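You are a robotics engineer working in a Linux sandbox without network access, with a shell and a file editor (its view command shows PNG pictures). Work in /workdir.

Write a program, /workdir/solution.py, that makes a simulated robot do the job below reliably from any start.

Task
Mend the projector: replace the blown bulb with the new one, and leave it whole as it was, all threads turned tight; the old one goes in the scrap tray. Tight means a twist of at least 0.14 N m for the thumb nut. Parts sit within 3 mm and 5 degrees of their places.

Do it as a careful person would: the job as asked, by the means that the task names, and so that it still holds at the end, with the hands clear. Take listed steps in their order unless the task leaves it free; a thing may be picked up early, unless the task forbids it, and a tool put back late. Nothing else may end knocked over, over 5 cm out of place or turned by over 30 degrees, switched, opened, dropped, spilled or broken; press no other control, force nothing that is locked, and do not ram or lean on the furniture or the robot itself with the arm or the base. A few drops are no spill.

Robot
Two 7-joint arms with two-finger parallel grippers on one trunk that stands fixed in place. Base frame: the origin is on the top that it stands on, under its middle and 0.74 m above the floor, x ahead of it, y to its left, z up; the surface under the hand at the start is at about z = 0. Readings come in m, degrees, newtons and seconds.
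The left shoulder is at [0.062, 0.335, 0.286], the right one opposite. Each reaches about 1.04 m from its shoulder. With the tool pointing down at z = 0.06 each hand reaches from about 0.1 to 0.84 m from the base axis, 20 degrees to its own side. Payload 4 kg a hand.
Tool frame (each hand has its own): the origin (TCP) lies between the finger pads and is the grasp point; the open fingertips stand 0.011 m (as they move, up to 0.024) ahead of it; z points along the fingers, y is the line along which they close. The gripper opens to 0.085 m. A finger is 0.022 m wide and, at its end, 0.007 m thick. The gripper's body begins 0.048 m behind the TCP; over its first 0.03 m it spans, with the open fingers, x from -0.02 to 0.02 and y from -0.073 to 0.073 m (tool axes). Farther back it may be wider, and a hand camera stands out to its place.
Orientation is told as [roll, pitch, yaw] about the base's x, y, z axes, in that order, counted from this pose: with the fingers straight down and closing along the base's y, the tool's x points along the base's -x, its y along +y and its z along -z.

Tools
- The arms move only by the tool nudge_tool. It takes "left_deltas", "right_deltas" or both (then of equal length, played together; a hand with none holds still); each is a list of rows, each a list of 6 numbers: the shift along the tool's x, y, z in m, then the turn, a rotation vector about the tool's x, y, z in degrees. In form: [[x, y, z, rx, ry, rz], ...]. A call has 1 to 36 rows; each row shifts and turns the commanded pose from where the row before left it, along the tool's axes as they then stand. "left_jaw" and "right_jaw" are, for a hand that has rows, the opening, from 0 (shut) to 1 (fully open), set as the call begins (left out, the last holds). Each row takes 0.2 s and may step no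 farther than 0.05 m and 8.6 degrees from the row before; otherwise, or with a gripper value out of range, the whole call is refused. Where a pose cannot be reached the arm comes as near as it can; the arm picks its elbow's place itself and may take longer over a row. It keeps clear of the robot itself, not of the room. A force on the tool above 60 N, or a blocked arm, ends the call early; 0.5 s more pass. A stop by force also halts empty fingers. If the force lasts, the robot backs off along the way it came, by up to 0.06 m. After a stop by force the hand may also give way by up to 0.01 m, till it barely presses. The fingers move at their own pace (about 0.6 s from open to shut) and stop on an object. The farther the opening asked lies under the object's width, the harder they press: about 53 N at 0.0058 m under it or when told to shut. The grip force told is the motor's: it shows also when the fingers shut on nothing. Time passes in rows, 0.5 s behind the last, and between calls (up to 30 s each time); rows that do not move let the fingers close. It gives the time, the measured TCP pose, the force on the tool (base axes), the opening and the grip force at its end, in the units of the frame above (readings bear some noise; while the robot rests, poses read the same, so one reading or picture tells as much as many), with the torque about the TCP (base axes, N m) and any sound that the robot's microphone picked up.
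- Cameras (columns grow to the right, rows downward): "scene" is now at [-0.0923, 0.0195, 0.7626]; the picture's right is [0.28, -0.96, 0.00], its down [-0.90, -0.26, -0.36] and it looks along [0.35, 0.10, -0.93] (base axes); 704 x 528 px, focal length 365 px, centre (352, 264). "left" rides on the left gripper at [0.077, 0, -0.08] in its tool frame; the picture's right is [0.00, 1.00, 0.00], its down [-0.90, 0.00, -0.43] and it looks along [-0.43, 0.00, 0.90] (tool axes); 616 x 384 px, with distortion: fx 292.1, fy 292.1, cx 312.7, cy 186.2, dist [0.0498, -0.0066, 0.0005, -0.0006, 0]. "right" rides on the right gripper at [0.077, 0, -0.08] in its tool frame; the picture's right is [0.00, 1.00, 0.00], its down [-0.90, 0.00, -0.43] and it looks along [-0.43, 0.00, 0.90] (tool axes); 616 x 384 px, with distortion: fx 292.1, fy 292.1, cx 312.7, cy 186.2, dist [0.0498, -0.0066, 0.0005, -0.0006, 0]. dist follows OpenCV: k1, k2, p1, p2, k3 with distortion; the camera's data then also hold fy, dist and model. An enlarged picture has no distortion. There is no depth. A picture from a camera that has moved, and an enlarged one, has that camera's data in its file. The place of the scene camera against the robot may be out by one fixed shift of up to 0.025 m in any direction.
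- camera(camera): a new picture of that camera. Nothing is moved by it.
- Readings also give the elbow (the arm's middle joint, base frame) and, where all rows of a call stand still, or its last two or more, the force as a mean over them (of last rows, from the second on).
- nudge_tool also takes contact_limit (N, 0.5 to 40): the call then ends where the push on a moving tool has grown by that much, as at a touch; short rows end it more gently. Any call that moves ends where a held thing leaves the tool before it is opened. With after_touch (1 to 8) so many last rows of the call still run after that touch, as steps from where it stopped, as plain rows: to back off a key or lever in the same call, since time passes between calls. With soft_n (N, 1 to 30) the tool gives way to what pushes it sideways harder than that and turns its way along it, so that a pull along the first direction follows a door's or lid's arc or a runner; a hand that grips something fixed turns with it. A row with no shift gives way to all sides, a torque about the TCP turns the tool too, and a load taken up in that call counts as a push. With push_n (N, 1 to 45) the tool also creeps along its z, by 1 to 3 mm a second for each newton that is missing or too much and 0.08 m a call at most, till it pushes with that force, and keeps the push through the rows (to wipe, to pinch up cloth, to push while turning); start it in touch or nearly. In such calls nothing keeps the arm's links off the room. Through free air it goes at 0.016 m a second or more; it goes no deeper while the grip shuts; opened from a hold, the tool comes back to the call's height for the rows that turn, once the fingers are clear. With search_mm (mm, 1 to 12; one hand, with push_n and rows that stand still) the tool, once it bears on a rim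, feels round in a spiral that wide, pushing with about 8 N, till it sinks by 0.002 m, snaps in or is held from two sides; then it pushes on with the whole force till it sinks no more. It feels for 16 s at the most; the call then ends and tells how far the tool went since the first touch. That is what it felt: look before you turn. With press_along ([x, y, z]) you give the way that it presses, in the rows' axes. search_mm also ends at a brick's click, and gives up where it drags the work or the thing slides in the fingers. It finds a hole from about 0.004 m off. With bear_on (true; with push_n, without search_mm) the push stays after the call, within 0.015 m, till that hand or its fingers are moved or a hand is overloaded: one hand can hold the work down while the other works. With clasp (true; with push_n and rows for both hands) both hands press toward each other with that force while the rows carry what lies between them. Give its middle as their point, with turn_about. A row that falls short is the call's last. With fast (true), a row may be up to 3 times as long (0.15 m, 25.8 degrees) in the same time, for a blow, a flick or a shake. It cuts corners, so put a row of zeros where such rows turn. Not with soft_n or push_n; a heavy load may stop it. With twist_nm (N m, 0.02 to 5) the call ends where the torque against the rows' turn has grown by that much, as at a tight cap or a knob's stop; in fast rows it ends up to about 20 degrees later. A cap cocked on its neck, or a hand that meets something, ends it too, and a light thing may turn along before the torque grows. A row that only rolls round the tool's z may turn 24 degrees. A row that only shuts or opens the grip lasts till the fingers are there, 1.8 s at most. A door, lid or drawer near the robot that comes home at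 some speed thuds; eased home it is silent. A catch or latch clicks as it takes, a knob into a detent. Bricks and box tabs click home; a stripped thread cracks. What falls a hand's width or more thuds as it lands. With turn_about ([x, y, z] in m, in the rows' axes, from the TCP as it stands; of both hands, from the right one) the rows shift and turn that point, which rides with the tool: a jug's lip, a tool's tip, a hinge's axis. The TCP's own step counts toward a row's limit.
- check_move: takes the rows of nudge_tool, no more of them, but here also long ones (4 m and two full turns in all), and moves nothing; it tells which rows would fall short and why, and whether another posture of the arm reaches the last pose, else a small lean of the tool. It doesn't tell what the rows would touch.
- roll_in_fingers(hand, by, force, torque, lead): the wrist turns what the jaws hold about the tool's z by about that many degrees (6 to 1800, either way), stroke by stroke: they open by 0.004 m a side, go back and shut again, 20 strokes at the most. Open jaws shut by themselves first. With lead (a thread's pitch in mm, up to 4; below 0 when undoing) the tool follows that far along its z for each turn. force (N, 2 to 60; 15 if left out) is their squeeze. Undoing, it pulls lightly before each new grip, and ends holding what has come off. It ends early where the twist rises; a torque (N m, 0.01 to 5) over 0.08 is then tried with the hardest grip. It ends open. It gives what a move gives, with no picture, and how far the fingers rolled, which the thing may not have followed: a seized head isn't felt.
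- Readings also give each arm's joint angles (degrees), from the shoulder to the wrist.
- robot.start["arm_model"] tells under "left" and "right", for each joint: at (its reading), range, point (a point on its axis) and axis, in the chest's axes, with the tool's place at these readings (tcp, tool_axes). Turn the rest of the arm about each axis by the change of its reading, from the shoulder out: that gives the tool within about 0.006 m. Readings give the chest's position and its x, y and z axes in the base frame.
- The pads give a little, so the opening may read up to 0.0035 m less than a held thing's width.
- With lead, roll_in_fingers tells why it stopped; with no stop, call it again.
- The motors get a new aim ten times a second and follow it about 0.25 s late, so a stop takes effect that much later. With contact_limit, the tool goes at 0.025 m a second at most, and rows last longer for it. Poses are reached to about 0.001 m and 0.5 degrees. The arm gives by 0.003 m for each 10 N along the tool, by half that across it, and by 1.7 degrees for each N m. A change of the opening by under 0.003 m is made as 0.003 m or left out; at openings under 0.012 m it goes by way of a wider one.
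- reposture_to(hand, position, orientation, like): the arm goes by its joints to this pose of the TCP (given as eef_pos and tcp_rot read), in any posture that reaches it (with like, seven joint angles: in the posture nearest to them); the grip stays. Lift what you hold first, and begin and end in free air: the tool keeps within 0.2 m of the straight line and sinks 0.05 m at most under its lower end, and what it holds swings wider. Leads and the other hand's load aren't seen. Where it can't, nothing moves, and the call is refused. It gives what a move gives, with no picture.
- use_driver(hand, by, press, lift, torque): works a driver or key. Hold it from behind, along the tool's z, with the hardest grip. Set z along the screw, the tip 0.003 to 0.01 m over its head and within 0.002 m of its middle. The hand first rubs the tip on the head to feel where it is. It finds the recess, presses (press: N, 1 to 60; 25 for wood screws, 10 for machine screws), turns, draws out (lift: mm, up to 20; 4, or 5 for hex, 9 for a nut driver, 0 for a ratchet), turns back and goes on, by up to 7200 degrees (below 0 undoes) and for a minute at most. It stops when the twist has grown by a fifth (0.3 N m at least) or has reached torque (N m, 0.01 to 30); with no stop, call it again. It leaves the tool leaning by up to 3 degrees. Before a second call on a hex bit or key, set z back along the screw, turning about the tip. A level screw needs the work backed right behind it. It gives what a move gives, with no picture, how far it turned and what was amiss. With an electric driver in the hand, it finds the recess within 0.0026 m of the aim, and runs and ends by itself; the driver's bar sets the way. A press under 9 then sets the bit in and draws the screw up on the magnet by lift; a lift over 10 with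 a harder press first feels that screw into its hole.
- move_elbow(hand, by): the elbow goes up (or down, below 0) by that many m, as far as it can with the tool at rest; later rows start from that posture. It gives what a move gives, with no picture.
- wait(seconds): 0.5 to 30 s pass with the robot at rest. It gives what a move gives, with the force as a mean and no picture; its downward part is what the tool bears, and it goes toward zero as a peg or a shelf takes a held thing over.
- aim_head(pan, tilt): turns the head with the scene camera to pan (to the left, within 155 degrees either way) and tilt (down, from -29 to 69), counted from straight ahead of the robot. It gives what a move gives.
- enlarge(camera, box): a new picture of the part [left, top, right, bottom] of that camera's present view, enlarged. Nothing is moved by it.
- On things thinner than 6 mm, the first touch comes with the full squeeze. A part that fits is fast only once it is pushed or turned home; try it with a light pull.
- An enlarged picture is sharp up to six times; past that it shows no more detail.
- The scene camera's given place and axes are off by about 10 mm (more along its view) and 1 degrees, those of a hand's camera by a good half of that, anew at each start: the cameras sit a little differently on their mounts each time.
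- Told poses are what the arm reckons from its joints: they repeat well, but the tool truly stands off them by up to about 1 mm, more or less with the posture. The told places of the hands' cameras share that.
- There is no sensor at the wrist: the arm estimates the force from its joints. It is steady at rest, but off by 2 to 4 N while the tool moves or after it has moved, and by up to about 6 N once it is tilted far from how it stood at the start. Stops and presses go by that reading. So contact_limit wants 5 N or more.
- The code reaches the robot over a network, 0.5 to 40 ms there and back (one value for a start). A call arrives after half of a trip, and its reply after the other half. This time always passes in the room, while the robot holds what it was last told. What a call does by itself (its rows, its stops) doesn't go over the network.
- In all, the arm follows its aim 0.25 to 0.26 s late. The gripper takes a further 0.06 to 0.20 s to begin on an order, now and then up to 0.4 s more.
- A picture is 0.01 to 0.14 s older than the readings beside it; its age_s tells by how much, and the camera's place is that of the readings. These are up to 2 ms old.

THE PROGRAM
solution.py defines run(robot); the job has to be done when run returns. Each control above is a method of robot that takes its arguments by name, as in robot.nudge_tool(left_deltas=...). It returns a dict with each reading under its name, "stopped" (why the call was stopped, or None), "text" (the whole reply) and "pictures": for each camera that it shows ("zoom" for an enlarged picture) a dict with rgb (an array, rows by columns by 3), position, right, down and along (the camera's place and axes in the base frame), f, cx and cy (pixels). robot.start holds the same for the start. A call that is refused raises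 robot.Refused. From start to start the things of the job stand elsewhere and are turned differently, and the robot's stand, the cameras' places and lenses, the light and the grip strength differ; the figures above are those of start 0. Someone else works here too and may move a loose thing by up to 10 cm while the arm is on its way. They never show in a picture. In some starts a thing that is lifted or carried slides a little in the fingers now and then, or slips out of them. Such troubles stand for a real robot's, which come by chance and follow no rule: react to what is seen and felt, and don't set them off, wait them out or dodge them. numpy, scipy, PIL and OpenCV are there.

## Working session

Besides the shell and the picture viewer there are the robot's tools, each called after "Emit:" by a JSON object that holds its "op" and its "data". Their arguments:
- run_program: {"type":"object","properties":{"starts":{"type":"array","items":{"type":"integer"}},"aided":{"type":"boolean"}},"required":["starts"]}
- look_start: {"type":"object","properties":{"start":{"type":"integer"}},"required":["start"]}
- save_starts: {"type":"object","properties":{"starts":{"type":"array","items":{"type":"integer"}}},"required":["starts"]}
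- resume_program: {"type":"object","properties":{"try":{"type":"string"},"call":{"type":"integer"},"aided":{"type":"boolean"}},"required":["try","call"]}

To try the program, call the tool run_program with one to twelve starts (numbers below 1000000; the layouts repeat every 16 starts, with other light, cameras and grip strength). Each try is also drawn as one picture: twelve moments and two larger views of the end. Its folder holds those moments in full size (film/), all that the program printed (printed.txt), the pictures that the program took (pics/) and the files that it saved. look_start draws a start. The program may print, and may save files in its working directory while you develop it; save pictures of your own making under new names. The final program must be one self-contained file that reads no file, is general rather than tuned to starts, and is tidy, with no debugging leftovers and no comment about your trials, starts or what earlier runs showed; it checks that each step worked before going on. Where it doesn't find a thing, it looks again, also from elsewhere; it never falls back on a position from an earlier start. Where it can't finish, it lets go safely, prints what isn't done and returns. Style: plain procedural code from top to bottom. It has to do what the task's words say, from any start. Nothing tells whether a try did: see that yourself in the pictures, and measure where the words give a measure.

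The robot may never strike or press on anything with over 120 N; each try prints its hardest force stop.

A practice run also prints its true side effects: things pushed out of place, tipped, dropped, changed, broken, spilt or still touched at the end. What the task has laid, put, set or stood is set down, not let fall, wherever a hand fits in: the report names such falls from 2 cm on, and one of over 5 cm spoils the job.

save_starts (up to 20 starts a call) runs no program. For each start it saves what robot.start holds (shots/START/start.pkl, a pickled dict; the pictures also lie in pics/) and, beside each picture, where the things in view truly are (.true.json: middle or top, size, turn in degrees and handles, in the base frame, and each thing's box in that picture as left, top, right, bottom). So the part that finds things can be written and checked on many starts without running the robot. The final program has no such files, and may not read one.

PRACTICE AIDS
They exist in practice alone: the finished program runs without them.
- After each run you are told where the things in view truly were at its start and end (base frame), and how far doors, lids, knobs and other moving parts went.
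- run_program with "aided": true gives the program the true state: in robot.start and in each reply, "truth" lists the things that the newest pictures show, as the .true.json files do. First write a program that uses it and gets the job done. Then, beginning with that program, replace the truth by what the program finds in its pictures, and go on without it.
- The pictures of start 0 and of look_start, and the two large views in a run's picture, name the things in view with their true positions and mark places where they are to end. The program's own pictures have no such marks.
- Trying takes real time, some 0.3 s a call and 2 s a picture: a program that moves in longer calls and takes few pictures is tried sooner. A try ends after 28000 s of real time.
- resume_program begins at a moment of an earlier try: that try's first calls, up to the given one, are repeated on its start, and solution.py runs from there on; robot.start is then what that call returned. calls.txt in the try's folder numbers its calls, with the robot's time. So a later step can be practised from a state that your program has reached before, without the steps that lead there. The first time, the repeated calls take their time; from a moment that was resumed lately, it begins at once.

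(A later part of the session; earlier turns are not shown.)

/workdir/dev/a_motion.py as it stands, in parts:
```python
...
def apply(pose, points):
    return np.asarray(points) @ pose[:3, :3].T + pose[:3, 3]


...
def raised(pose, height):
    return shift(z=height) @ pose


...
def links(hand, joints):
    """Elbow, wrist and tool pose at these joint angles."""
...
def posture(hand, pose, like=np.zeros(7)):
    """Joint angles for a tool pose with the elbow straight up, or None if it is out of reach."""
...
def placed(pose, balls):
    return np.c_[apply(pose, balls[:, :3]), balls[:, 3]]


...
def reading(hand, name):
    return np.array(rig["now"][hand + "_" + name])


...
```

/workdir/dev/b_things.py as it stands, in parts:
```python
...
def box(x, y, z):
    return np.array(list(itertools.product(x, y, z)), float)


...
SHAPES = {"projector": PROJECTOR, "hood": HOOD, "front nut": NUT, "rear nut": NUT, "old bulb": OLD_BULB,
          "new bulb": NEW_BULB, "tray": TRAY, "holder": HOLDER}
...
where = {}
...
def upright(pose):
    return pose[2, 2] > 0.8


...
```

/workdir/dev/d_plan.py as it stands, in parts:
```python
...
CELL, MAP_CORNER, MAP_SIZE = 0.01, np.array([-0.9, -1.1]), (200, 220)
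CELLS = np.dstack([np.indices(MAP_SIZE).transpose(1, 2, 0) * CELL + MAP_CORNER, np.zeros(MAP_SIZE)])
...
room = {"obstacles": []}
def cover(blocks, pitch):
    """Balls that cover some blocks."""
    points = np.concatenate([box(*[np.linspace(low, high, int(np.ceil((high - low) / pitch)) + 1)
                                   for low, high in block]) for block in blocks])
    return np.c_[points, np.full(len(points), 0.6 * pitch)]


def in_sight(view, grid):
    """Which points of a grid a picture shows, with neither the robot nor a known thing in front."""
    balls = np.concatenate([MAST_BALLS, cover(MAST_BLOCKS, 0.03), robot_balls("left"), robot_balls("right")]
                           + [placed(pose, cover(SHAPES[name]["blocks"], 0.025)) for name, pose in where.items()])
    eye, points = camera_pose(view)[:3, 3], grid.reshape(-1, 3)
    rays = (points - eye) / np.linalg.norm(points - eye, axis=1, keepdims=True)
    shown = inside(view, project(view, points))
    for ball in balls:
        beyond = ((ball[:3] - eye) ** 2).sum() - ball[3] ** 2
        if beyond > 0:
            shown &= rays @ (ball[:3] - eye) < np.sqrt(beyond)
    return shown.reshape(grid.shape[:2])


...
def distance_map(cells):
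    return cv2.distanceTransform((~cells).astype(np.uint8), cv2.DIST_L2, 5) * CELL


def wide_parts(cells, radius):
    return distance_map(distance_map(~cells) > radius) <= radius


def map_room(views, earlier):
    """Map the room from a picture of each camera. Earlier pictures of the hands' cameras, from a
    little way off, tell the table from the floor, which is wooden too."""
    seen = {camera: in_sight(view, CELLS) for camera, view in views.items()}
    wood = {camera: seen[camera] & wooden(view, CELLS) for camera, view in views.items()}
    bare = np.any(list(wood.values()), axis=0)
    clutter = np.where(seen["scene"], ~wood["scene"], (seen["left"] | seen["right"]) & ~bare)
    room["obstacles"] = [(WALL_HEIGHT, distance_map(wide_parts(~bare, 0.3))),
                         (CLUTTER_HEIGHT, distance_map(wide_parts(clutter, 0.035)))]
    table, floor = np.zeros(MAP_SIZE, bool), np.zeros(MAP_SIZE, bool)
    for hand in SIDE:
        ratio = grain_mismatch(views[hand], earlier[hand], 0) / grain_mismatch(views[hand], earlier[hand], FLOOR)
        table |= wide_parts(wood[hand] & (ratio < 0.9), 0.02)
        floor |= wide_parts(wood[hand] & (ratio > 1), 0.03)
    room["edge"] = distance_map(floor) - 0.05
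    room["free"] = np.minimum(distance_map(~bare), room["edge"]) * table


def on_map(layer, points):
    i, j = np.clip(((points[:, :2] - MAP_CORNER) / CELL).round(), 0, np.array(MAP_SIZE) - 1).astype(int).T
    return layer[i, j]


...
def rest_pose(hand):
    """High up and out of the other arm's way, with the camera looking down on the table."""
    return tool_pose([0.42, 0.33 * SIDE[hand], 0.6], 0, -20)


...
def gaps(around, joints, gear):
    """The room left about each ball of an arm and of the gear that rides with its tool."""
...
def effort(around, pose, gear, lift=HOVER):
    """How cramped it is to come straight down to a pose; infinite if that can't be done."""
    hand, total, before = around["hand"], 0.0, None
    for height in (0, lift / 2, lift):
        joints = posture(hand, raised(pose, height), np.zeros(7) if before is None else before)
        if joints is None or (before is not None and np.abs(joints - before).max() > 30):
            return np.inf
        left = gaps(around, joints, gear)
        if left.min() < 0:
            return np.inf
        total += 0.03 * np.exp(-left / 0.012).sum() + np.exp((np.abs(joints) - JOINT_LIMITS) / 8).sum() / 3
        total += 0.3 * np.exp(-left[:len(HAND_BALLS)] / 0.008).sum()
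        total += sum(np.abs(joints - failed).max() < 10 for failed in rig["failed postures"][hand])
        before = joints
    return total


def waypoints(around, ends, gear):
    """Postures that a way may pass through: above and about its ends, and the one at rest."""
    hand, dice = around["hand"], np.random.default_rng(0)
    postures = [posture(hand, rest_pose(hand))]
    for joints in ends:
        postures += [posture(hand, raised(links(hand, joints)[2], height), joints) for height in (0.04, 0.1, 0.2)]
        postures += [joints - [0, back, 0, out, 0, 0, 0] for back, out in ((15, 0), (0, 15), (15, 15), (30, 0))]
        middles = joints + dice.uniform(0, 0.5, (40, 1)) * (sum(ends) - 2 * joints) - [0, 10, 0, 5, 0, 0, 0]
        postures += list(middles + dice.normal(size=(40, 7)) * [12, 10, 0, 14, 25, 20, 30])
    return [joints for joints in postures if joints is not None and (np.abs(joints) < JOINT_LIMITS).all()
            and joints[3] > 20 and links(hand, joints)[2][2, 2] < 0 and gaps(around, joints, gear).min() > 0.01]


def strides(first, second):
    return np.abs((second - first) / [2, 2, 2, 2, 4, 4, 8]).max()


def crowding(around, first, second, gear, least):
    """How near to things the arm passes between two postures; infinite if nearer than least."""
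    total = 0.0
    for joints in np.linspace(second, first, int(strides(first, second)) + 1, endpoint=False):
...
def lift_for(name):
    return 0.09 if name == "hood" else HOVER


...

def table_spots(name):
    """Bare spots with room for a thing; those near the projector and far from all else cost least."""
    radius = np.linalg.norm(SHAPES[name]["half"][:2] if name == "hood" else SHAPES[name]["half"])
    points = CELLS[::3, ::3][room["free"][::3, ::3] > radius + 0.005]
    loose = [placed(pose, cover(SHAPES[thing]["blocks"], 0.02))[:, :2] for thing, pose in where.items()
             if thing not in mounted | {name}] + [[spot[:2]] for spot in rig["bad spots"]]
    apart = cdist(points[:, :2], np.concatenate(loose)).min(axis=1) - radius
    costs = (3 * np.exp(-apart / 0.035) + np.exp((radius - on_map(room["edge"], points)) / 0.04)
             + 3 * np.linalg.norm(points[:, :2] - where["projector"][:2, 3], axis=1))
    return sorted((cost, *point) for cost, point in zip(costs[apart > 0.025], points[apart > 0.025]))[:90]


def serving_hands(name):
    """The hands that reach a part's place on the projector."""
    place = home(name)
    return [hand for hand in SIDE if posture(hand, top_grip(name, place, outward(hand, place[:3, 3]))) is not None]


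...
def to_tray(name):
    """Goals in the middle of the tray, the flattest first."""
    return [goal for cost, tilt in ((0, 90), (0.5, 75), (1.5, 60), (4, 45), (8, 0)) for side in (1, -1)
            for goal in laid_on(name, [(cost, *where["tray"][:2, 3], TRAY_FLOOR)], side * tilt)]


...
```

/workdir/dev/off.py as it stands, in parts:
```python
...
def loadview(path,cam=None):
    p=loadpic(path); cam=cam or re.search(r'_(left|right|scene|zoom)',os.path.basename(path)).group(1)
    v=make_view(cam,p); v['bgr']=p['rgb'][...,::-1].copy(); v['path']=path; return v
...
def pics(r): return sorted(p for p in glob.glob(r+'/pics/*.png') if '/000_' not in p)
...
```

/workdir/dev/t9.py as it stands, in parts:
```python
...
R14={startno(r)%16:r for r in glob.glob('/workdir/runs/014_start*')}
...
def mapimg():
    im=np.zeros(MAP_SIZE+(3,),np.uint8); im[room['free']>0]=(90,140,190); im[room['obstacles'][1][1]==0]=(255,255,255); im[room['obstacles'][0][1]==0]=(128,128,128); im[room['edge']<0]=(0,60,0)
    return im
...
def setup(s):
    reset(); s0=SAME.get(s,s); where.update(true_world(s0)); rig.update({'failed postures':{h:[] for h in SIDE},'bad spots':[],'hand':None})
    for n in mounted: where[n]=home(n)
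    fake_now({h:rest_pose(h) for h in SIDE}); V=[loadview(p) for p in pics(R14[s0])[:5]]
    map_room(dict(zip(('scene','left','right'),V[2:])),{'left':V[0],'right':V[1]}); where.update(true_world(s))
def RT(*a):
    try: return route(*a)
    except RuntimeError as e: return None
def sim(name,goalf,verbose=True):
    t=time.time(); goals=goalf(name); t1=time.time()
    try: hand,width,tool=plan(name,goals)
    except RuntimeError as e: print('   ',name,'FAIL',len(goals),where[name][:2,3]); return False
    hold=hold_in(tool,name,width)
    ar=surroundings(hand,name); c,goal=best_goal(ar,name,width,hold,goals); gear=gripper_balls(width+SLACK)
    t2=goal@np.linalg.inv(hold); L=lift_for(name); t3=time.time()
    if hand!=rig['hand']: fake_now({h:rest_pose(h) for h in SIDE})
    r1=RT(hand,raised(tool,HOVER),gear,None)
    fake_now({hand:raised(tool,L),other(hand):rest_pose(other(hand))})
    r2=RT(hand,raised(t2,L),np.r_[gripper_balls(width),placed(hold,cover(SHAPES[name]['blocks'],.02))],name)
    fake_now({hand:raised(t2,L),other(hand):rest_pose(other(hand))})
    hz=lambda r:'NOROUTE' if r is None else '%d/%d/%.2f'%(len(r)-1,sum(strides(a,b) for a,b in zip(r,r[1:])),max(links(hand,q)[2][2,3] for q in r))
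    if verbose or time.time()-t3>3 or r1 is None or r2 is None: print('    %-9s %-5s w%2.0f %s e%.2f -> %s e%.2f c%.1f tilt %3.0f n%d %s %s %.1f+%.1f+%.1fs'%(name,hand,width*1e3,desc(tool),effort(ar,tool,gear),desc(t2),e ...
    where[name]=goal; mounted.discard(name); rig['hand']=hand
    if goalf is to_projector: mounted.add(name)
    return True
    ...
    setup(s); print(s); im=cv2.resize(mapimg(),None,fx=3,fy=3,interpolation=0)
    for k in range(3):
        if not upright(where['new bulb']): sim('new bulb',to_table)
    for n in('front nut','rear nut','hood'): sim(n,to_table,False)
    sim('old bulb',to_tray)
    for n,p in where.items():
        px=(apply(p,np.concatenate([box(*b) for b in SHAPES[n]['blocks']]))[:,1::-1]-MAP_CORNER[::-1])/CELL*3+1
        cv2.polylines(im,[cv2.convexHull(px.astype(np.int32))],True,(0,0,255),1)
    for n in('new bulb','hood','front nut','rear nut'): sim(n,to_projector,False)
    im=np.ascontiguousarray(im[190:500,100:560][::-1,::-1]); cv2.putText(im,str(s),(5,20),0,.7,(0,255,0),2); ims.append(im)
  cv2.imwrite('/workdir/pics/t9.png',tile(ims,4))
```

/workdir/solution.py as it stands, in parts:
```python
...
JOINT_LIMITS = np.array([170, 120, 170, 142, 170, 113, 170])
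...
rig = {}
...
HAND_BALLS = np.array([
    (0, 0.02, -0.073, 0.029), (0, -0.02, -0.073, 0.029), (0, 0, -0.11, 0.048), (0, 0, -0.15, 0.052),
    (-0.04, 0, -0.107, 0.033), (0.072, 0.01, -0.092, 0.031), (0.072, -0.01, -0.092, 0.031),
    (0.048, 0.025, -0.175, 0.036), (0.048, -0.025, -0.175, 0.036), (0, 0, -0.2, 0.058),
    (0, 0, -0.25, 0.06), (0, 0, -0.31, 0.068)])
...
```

```bash
cd /workdir; python - <<'E'
s=open('dev/d_plan.py').read()
a=s.index('def waypoints('); b=s.index('def strides(')
new='''def waypoints(around, ends, gear):
    """Postures that a way may pass through: the one at rest, some above its ends, and some that
    lead from its ends to ever more room."""
    hand, dice = around["hand"], np.random.default_rng(0)

    def room_at(joints):
        usable = (np.abs(joints) < JOINT_LIMITS).all() and joints[3] > 20 and joints[1] > -15
        return gaps(around, joints, gear).min() if usable else -1.0

    postures = [posture(hand, rest_pose(hand))]
    for end, far in (ends, ends[::-1]):
        postures += [posture(hand, raised(links(hand, end)[2], height), end) for height in (0.04, 0.1, 0.2)]
        for joints in (end, end):
            for size in (0.5, 0.5, 1, 1, 1, 1.5, 2):
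                joints = max(joints + size * dice.normal(size=(16, 7)) * [4, 4, 0, 5, 8, 8, 12], key=room_at)
                postures += [joints, np.r_[joints[:4], far[4:]], np.r_[far[0], joints[1:]]]
    return [joints for joints in postures if joints is not None and room_at(joints) > 0]


'''
s=s[:a]+new+s[b:]
s=s.replace('''        total += 0.3 * np.exp(-left[:len(HAND_BALLS)] / 0.008).sum()
''','''        total += 0.3 * np.exp(-left[:len(HAND_BALLS)] / 0.008).sum()
        total += 0.15 * (joints[4] / 90) ** 4 + np.exp((30 - joints[3]) / 12) / 3
''')
s=s.replace("((0, 90), (0.5, 75), (1.5, 60), (4, 45), (8, 0))","((0, 90), (0.2, 75), (0.5, 60), (1.2, 45), (8, 0))")
s=s.replace('return 0.09 if name == "hood"','return 0.105 if name == "hood"')
open('dev/d_plan.py','w').write(s)
E
(python dev/t9.py 0 1 2 3 4 5 6 7 > /tmp/a.txt &  python dev/t9.py 8 9 10 11 12 13 14 15 > /tmp/b.txt; wait); cat /tmp/a.txt /tmp/b.txt | cut -c1-150
```

```text
0
    new bulb  left  w25 (0.05,-0.24) h 155 l 15 r-10 e0.98 -> (0.27,-0.32) h 120 l 15 r -0 e0.80 c7.8 tilt  90 n14 3/55/0.60 3/23/0.16 0.7+0.1+4.6s
    new bulb  right w25 (0.28,-0.33) h -60 l 45 r  0 e0.59 -> (0.47,0.23) h -20 l-45 r  0 e0.32 c2.3 tilt   0 n14 2/36/0.60 5/97/0.60 0.8+0.3+3.7s
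    hood      right w54 (0.15,-0.04) h  90 l -0 r  0 e0.20 -> (0.39,-0.44) h -60 l -0 r  0 e0.14 c1.7 tilt   0 n11 2/36/0.60 4/62/0.53 0.2+0.3+7.0s
    old bulb  left  w25 (0.15,-0.04) h -90 l -0 r  0 e0.37 -> (0.27,0.28) h  -0 l 45 r  0 e0.16 c1.4 tilt  45 n10 2/38/0.60 3/47/0.33 0.0+0.3+1.8s
    new bulb  left  w25 (0.48,0.22) h  90 l 15 r  0 e0.11 -> (0.15,-0.05) h -90 l 15 r  0 e0.48 c0.5 tilt   0 n1 2/11/0.17 3/51/0.39 0.0+0.2+9.0s
    hood      right w54 (0.39,-0.44) h -60 l -0 r  0 e0.14 -> (0.15,-0.04) h  90 l -0 r  0 e0.20 c0.2 tilt   0 n0 2/32/0.60 3/59/0.64 0.0+0.0+8.3s
1
    new bulb  left  w25 (0.28,0.12) h -54 l 30 r  0 e0.31 -> (0.24,0.52) h 100 l 30 r -0 e0.24 c7.1 tilt  90 n10 1/24/0.60 2/56/0.25 0.6+0.2+0.8s
    new bulb  right w25 (0.24,0.51) h -80 l 45 r  0 e0.60 -> (-0.02,0.21) h 120 l-45 r  0 e0.59 c2.3 tilt   0 n10 1/35/0.60 2/59/0.29 0.6+0.2+1.2s
    hood      left  w54 (0.15,0.14) h -90 l -0 r  0 e0.60 -> (-0.03,-0.17) h 160 l -0 r  0 e0.16 c1.6 tilt   0 n28 1/38/0.60 2/29/0.37 0.3+0.1+3.6s
    old bulb  left  w25 (0.15,0.14) h -90 l 15 r  0 e0.59 -> (0.18,-0.17) h-160 l-45 r -0 e0.29 c0.8 tilt  60 n10 2/20/0.26 3/32/0.29 0.0+0.3+2.9s
    new bulb  right w25 (-0.03,0.22) h -60 l 15 r  0 e0.17 -> (0.15,0.14) h -75 l 15 r  0 e0.46 c0.5 tilt   0 n1 2/50/0.60 3/23/0.37 0.0+0.1+5.1s
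    hood      left  w54 (-0.03,-0.17) h 160 l -0 r  0 e0.16 -> (0.15,0.14) h -90 l -0 r  0 e0.60 c0.5 tilt   0 n0 2/50/0.60 2/30/0.37 0.0+0.0+3.8s
    rear nut  right w22 (0.00,0.10) h 120 l -0 r  0 e1.53 -> (0.13,0.18) h -15 l -0 r  0 e0.31 c0.3 tilt   0 n1 2/21/0.29 3/28/0.32 0.0+0.1+3.3s
2
    new bulb  right w25 (0.30,0.17) h -66 l 30 r  0 e0.27 -> (0.30,0.29) h 100 l-60 r -0 e0.24 c1.9 tilt   0 n15 1/24/0.60 2/30/0.19 0.5+0.4+0.7s
    front nut right w22 (0.17,0.09) h -15 l -0 r  0 e0.21 -> (-0.03,0.19) h -40 l -0 r  0 e0.63 c1.8 tilt   0 n17 2/30/0.32 3/15/0.29 0.2+0.5+3.6s
    old bulb  left  w25 (0.15,0.14) h -90 l 15 r  0 e0.59 -> (0.08,-0.17) h 160 l-45 r -0 e0.54 c1.0 tilt  60 n10 2/24/0.29 3/36/0.29 0.0+0.2+3.3s
    hood      left  w54 (0.24,-0.17) h -40 l -0 r  0 e0.02 -> (0.15,0.13) h -90 l -0 r  0 e0.60 c0.5 tilt   0 n0 1/35/0.60 2/30/0.38 0.0+0.0+3.5s
    front nut right w22 (-0.03,0.19) h -30 l -0 r  0 e0.61 -> (0.17,0.09) h -15 l -0 r  0 e0.21 c0.2 tilt   0 n1 3/50/0.63 2/15/0.23 0.0+0.1+4.0s
3
    new bulb  left  w25 (0.24,-0.21) h-104 l-15 r  0 e0.34 -> (-0.02,-0.14) h 160 l-15 r  0 e0.30 c7.1 tilt  90 n24 2/46/0.60 2/15/0.19 0.9+0.6+2.1s
    new bulb  left  w25 (-0.02,-0.14) h -20 l 30 r  0 e0.85 -> (0.51,0.21) h-100 l-60 r -0 e0.27 c1.6 tilt   0 n24 4/37/0.31 3/69/0.60 1.0+0.5+9.2s
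    hood      right w54 (0.15,-0.04) h  90 l -0 r  0 e0.20 -> (-0.03,0.19) h 180 l -0 r  0 e0.18 c1.5 tilt   0 n14 1/36/0.60 3/24/0.34 0.2+0.1+4.7s
    old bulb  right w25 (0.15,-0.04) h  90 l 15 r  0 e0.43 -> (0.27,0.29) h  80 l-45 r -0 e0.43 c0.9 tilt  60 n10 2/17/0.29 2/23/0.33 0.0+0.3+1.0s
    new bulb  left  w25 (0.51,0.19) h  60 l -0 r  0 e0.06 -> (0.15,-0.04) h -90 l -0 r  0 e0.37 c0.4 tilt   0 n1 1/21/0.60 3/46/0.35 0.0+0.3+7.4s
    hood      right w54 (-0.03,0.19) h 180 l -0 r  0 e0.18 -> (0.15,-0.04) h  90 l -0 r  0 e0.20 c0.2 tilt   0 n0 2/50/0.60 3/25/0.37 0.0+0.0+6.3s
4
    new bulb  left  w25 (0.01,-0.15) h 100 l -0 r  0 e1.06 -> (0.33,0.05) h-100 l -0 r -0 e0.33 c6.6 tilt  90 n47 2/51/0.60 3/42/0.35 1.3+0.2+3.9s
    new bulb  right w25 (0.33,0.05) h  80 l 30 r  0 e0.26 -> (0.41,0.21) h  60 l-60 r -0 e0.24 c1.5 tilt   0 n47 2/41/0.60 3/38/0.25 1.3+1.4+2.3s
    hood      right w54 (0.15,-0.04) h  90 l -0 r  0 e0.20 -> (0.39,-0.41) h -80 l -0 r  0 e0.15 c1.6 tilt   0 n32 2/20/0.21 4/57/0.51 0.3+0.5+4.8s
    old bulb  right w25 (0.15,-0.04) h  90 l 15 r  0 e0.43 -> (0.23,0.30) h 160 l-45 r -0 e0.47 c1.0 tilt  60 n10 3/51/0.56 3/36/0.29 0.0+0.3+2.2s
    new bulb  left  w25 (0.42,0.22) h  75 l -0 r  0 e0.08 -> (0.15,-0.04) h -90 l -0 r  0 e0.37 c0.4 tilt   0 n1 1/30/0.60 3/39/0.29 0.0+0.3+6.9s
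    hood      right w54 (0.39,-0.41) h -80 l -0 r  0 e0.15 -> (0.15,-0.04) h  90 l -0 r  0 e0.20 c0.2 tilt   0 n0 2/33/0.60 3/53/0.59 0.0+0.0+4.1s
5
    new bulb  left  w25 (0.23,0.41) h  51 l 30 r  0 e0.35 -> (0.27,0.52) h  80 l 30 r -0 e0.19 c7.1 tilt  90 n10 1/36/0.60 1/9/0.09 0.6+0.1+0.4s
    new bulb  right w25 (0.27,0.51) h  80 l-45 r  0 e0.29 -> (0.31,0.30) h -40 l 45 r  0 e0.22 c1.9 tilt   0 n10 1/37/0.60 2/21/0.25 0.6+0.2+0.4s
    old bulb  right w25 (0.15,0.14) h  90 l-15 r  0 e0.39 -> (0.23,-0.19) h  -0 l 45 r  0 e0.27 c0.8 tilt  60 n10 1/38/0.60 3/31/0.32 0.0+0.2+0.9s
6
    new bulb  left  w25 (0.28,-0.12) h 177 l -0 r 10 e0.79 -> (0.30,-0.22) h -80 l -0 r -0 e0.23 c6.6 tilt  90 n35 2/43/0.60 2/13/0.11 1.0+0.1+1.9s
    new bulb  left  w25 (0.30,-0.22) h -80 l-45 r  0 e0.50 -> (0.34,0.14) h  40 l 45 r  0 e0.11 c1.4 tilt   0 n35 3/28/0.15 3/76/0.60 1.0+0.8+4.0s
    rear nut  left  w22 (0.17,-0.08) h -15 l -0 r  0 e0.21 -> (0.00,-0.17) h 180 l -0 r  0 e0.32 c1.5 tilt   0 n17 1/15/0.23 3/27/0.36 0.4+0.4+3.9s
    hood      left  w54 (0.15,-0.04) h -90 l -0 r  0 e0.14 -> (0.54,0.19) h  60 l -0 r  0 e0.02 c1.5 tilt   0 n31 2/15/0.25 3/43/0.50 0.3+0.1+3.5s
    old bulb  left  w25 (0.15,-0.04) h -90 l -0 r  0 e0.37 -> (0.32,0.29) h  20 l 45 r  0 e0.15 c1.4 tilt  45 n10 3/37/0.41 3/51/0.33 0.0+0.3+1.7s
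    new bulb  left  w25 (0.33,0.13) h  60 l -0 r  0 e0.22 -> (0.15,-0.04) h -90 l -0 r  0 e0.37 c0.4 tilt   0 n1 2/20/0.22 3/46/0.29 0.0+0.3+6.6s
    hood      left  w54 (0.54,0.19) h  60 l -0 r  0 e0.02 -> (0.15,-0.04) h -90 l -0 r  0 e0.14 c0.1 tilt   0 n0 3/35/0.39 3/41/0.37 0.0+0.0+6.1s
7
    new bulb  right w25 (0.11,0.14) h  90 l -0 r  0 e0.28 -> (0.04,0.13) h-160 l -0 r -0 e0.31 c6.6 tilt  90 n28 1/42/0.60 1/12/0.09 0.7+0.3+0.4s
    new bulb  right w25 (0.04,0.13) h  20 l 30 r  0 e0.23 -> (0.02,0.16) h 180 l-60 r  0 e0.27 c1.2 tilt   0 n28 2/24/0.16 2/25/0.14 0.8+0.3+1.4s
    old bulb  left  w25 (0.20,-0.01) h -90 l -0 r  0 e0.39 -> (0.29,-0.31) h-140 l-60 r -0 e0.61 c1.1 tilt  60 n10 2/17/0.23 3/39/0.35 0.0+0.2+1.0s
    new bulb  right w25 (0.00,0.16) h -30 l -0 r  0 e0.10 -> (0.20,-0.01) h  90 l -0 r  0 e0.39 c0.4 tilt   0 n1 2/48/0.60 2/23/0.26 0.0+0.2+4.7s
8
    new bulb  left  w25 (0.33,0.09) h  33 l 30 r  0 e0.26 -> (-0.04,-0.12) h 160 l-60 r  0 e0.35 c2.3 tilt   0 n10 1/27/0.60 2/29/0.20 0.6+0.3+0.6s
    old bulb  right w25 (0.20,0.19) h  90 l-15 r  0 e0.38 -> (0.25,-0.15) h  20 l 45 r  0 e0.26 c0.8 tilt  60 n10 1/36/0.60 2/20/0.34 0.0+0.2+0.7s
    new bulb  left  w25 (-0.06,-0.11) h -45 l 15 r  0 e0.16 -> (0.20,0.19) h -75 l 15 r  0 e0.67 c0.7 tilt   0 n1 2/48/0.60 3/28/0.30 0.0+0.2+6.6s
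9
    new bulb  left  w25 (0.29,0.31) h -13 l 45 r  0 e0.77 -> (0.30,0.58) h -40 l 45 r -0 e0.46 c7.2 tilt  90 n12 2/26/0.60 1/11/0.09 0.6+0.1+0.9s
    new bulb  left  w25 (0.29,0.59) h 140 l 30 r  0 e0.26 -> (-0.04,-0.12) h 160 l-60 r -0 e0.35 c2.3 tilt   0 n12 2/28/0.21 2/73/0.33 0.5+0.2+0.9s
    rear nut FAIL 0 [0.1799 0.2302]
    old bulb  right w25 (0.20,0.19) h 105 l-15 r  0 e0.43 -> (0.29,-0.17) h  20 l 45 r  0 e0.27 c0.8 tilt  60 n10 1/34/0.60 3/22/0.34 0.0+0.2+0.7s
    new bulb  left  w25 (-0.06,-0.11) h -45 l 15 r  0 e0.18 -> (0.20,0.19) h -75 l 15 r  0 e0.70 c0.7 tilt   0 n1 2/48/0.60 3/32/0.31 0.0+0.2+7.7s
    hood      left  w54 (0.09,-0.14) h -20 l -0 r  0 e0.02 -> (0.20,0.18) h -90 l -0 r  0 e0.75 c0.6 tilt   0 n0 2/22/0.24 2/26/0.36 0.0+0.0+4.6s
10
    new bulb  right w60 (0.07,0.20) h-134 l 15 r  0 e0.52 -> (-0.03,0.13) h  90 l 15 r -0 e0.84 c7.1 tilt  90 n38 2/51/0.60 2/20/0.16 1.1+0.1+7.8s
    new bulb  right w25 (-0.02,0.13) h   0 l 30 r  0 e1.03 -> (0.27,0.53) h  80 l-60 r  0 e0.19 c1.7 tilt   0 n38 2/13/0.10 3/48/0.29 0.9+0.5+5.9s
    old bulb  right w25 (0.20,0.14) h  90 l-15 r  0 e0.38 -> (0.14,-0.18) h  -0 l 45 r  0 e0.43 c0.9 tilt  60 n10 3/47/0.35 3/31/0.31 0.0+0.3+2.5s
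    new bulb  left  w25 (0.27,0.55) h  45 l -0 r  0 e0.26 -> (0.20,0.14) h -90 l -0 r  0 e0.79 c0.8 tilt   0 n1 1/37/0.60 2/50/0.25 0.0+0.2+3.4s
11
    new bulb  right w60 (0.02,0.17) h-167 l -5 r  0 e0.83 -> (-0.09,-0.14) h -90 l -5 r  0 e1.25 c8.0 tilt  90 n13 3/50/0.60 8/126/0.60 0.6+0.1+7.3s
    new bulb  left  w25 (-0.08,-0.14) h-180 l-45 r  0 e0.45 -> (0.31,0.32) h  20 l 45 r -0 e0.09 c1.8 tilt   0 n13 1/39/0.60 2/47/0.38 0.5+0.3+1.6s
    front nut right w22 (0.17,0.09) h -15 l -0 r  0 e0.21 -> (-0.03,0.19) h -40 l -0 r  0 e0.52 c1.6 tilt   0 n14 1/37/0.60 3/15/0.29 0.2+0.3+3.5s
    old bulb  left  w25 (0.15,0.14) h -90 l 15 r  0 e0.59 -> (0.10,-0.18) h 180 l-45 r -0 e0.27 c0.8 tilt  60 n10 2/92/0.33 3/35/0.29 0.0+0.2+2.2s
    front nut right w22 (-0.03,0.19) h -30 l -0 r  0 e0.52 -> (0.17,0.09) h -15 l -0 r  0 e0.21 c0.2 tilt   0 n1 2/51/0.60 2/15/0.23 0.0+0.1+3.6s
12
    new bulb  left  w25 (0.12,-0.19) h  13 l 15 r-10 e0.54 -> (0.33,-0.26) h 160 l 15 r -0 e0.15 c6.3 tilt  90 n56 2/42/0.60 2/25/0.21 1.4+0.1+0.8s
    new bulb  right w25 (0.34,-0.26) h -20 l 30 r  0 e0.19 -> (0.43,-0.24) h 120 l-60 r -0 e0.39 c1.5 tilt   0 n56 1/27/0.60 2/22/0.14 1.3+1.3+0.4s
    rear nut  left  w22 (0.17,-0.08) h -15 l -0 r  0 e0.21 -> (0.00,-0.17) h 180 l -0 r  0 e0.32 c1.5 tilt   0 n29 1/14/0.23 3/27/0.36 0.4+0.6+4.0s
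    hood      right w54 (0.15,-0.04) h  90 l -0 r  0 e0.20 -> (-0.03,0.19) h 180 l -0 r  0 e0.18 c1.5 tilt   0 n36 1/36/0.60 3/24/0.34 0.3+0.1+4.8s
    old bulb  left  w25 (0.15,-0.04) h -90 l -0 r  0 e0.37 -> (0.21,0.27) h  60 l 45 r  0 e0.68 c1.9 tilt  45 n10 1/38/0.60 4/78/0.58 0.0+0.3+4.9s
    new bulb  left  w25 (0.42,-0.23) h -60 l -0 r  0 e0.29 -> (0.15,-0.04) h -90 l -0 r  0 e0.37 c0.4 tilt   0 n1 4/86/0.60 2/35/0.36 0.0+0.2+7.6s
    hood      right w54 (-0.03,0.19) h 180 l -0 r  0 e0.18 -> (0.15,-0.04) h  90 l -0 r  0 e0.20 c0.2 tilt   0 n0 2/50/0.60 3/25/0.37 0.0+0.0+6.4s
13
    new bulb  left  w25 (0.29,0.50) h 131 l 30 r  0 e0.47 -> (-0.04,-0.12) h 160 l-60 r -0 e0.35 c2.3 tilt   0 n9 1/38/0.60 2/70/0.24 0.6+0.3+0.6s
    old bulb  right w25 (0.20,0.19) h  90 l-15 r  0 e0.38 -> (0.22,-0.14) h  -0 l 45 r  0 e0.27 c0.8 tilt  60 n10 1/36/0.60 3/25/0.34 0.0+0.2+0.8s
    new bulb  left  w25 (-0.06,-0.11) h -45 l 15 r  0 e0.16 -> (0.20,0.19) h -75 l 15 r  0 e0.67 c0.7 tilt   0 n1 2/48/0.60 3/28/0.30 0.0+0.2+7.0s
14
    new bulb  left  w25 (0.28,0.34) h  97 l 45 r  0 e0.83 -> (-0.05,-0.12) h 160 l-45 r -0 e0.25 c2.0 tilt   0 n10 1/40/0.60 2/63/0.32 0.6+0.1+0.6s
    rear nut  right w22 (0.13,0.18) h -15 l -0 r  0 e0.31 -> (-0.03,0.19) h -40 l -0 r  0 e0.52 c1.6 tilt   0 n10 1/41/0.60 3/14/0.27 0.1+0.2+3.6s
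    old bulb  right w25 (0.15,0.14) h  90 l-15 r  0 e0.39 -> (0.24,-0.20) h  20 l 45 r  0 e0.30 c0.8 tilt  60 n10 1/38/0.60 3/27/0.32 0.0+0.3+0.8s
    new bulb  left  w25 (-0.06,-0.11) h -45 l 15 r  0 e0.16 -> (0.15,0.14) h -90 l 15 r  0 e0.59 c0.6 tilt   0 n1 2/48/0.60 3/27/0.29 0.0+0.2+7.3s
    rear nut  right w22 (-0.03,0.19) h -30 l -0 r  0 e0.52 -> (0.13,0.18) h -15 l -0 r  0 e0.31 c0.3 tilt   0 n1 2/51/0.60 3/17/0.30 0.0+0.1+3.5s
15
    new bulb  left  w25 (0.22,-0.21) h   5 l -0 r  0 e0.59 -> (0.46,0.22) h-140 l -0 r  0 e0.24 c6.7 tilt  90 n29 3/48/0.60 4/51/0.41 1.0+0.3+5.2s
    new bulb  left  w25 (0.46,0.23) h  40 l 30 r  0 e0.18 -> (0.46,0.20) h-120 l-60 r  0 e0.31 c1.6 tilt   0 n29 2/21/0.13 2/22/0.17 1.0+0.6+0.5s
    front nut left  w22 (0.13,0.01) h -15 l -0 r  0 e0.24 -> (-0.00,-0.17) h 180 l -0 r  0 e0.32 c1.5 tilt   0 n25 3/59/0.36 2/25/0.33 0.4+0.7+3.1s
    hood      right w54 (0.15,-0.04) h  90 l -0 r  0 e0.20 -> (-0.03,0.19) h 180 l -0 r  0 e0.18 c1.5 tilt   0 n14 1/36/0.60 3/24/0.34 0.2+0.1+4.7s
    old bulb  left  w25 (0.15,-0.04) h -90 l -0 r  0 e0.37 -> (0.28,0.29) h  -0 l 45 r  0 e0.16 c1.4 tilt  45 n10 1/38/0.60 3/45/0.36 0.0+0.3+1.1s
    new bulb  left  w25 (0.45,0.19) h  60 l -0 r  0 e0.08 -> (0.15,-0.04) h -90 l -0 r  0 e0.37 c0.4 tilt   0 n1 2/13/0.18 4/46/0.54 0.0+0.3+7.8s
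    hood      right w54 (-0.03,0.19) h 180 l -0 r  0 e0.18 -> (0.15,-0.04) h  90 l -0 r  0 e0.20 c0.2 tilt   0 n0 2/50/0.60 3/25/0.37 0.0+0.0+6.8s
```

```bash
cd /workdir; python - <<'E'
s=open('dev/d_plan.py').read()
s=s.replace('''    room["edge"] = distance_map(floor) - 0.05
    room["free"] = np.minimum(distance_map(~bare), room["edge"]) * table
''','''    under = cdist(CELLS.reshape(-1, 3)[:, :2], footprints(where)).min(axis=1).reshape(MAP_SIZE) < 0.045
    room["free"] = np.minimum(distance_map(wide_parts(~(table | under), 0.02)), distance_map(floor) - 0.035)
''')
s=s.replace('''def in_sight(''','''def footprints(names):
    return np.concatenate([placed(where[name], cover(SHAPES[name]["blocks"], 0.025))[:, :2] for name in names])


def in_sight(''')
a=s.index('def table_spots('); b=s.index('def serving_hands(')
s=s[:a]+'''def table_spots(name):
    """Spots with room for a thing; those in front, near the projector and far from all else cost least."""
    radius = np.linalg.norm(SHAPES[name]["half"][:2] if name == "hood" else SHAPES[name]["half"])
    points = CELLS[::3, ::3][room["free"][::3, ::3] > radius]
    apart = cdist(points[:, :2], np.vstack([footprints(set(where) - mounted - {name})] + rig["bad spots"]))
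    apart = apart.min(axis=1) - radius
    costs = (3 * np.exp(-apart / 0.03) + 1.5 * np.exp((radius - on_map(room["free"], points)) / 0.02)
             + 2.5 * np.linalg.norm(points[:, :2] - where["projector"][:2, 3], axis=1)
             + 8 * np.maximum(0.1 - points[:, 0], 0))
    return sorted((cost, *point) for cost, point in zip(costs[apart > 0.015], points[apart > 0.015]))[:150]


'''+s[b:]
open('dev/d_plan.py','w').write(s)
s=open('dev/t9.py').read()
s=s.replace("; im[room['edge']<0]=(0,60,0)","").replace("if verbose or time.time()-t3>3 or r1 is None","if (verbose and V) or V>1 or r1 is None")
s=s.replace("R14=","V=int(os.environ.get('V',0))\nR14=").replace("V=[loadview(p) for p in pics(R14[s0])[:5]]","W=[loadview(p) for p in pics(R14[s0])[:5]]").replace("V[2:])),{'left':V[0],'right':V[1]}","W[2:])),{'left':W[0],'right':W[1]}")
s=s.replace("def RT(*a):\n","def RT(*a):\n    if os.environ.get('NR'): return [reading(a[0],'joint angles')]\n")
s=s.replace("""    for k in range(3):
        if not upright(where['new bulb']): sim('new bulb',to_table)
""","""    for k in range(3):
        if not upright(where['new bulb']):
            px=(apply(where['new bulb'],box(*SHAPES['new bulb']['blocks'][0]))[:,1::-1]-MAP_CORNER[::-1])/CELL*3+1
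            cv2.polylines(im,[cv2.convexHull(px.astype(np.int32))],True,(255,0,0),1)
            sim('new bulb',to_table)
""").replace("True,(0,0,255),1)","True,(0,255,0) if n=='new bulb' else (0,0,255),1)").replace("im[190:500,100:560]","im[210:480,120:560]")
open('dev/t9.py','w').write(s)
E
time NR=1 python dev/t9.py | tr '\n' ' '
```

```text
0 1 2 3 4 5 6 7 8 9 10 11 12 13 14 15 
real	3m5.860s
user	2m59.738s
sys	0m6.448s
```

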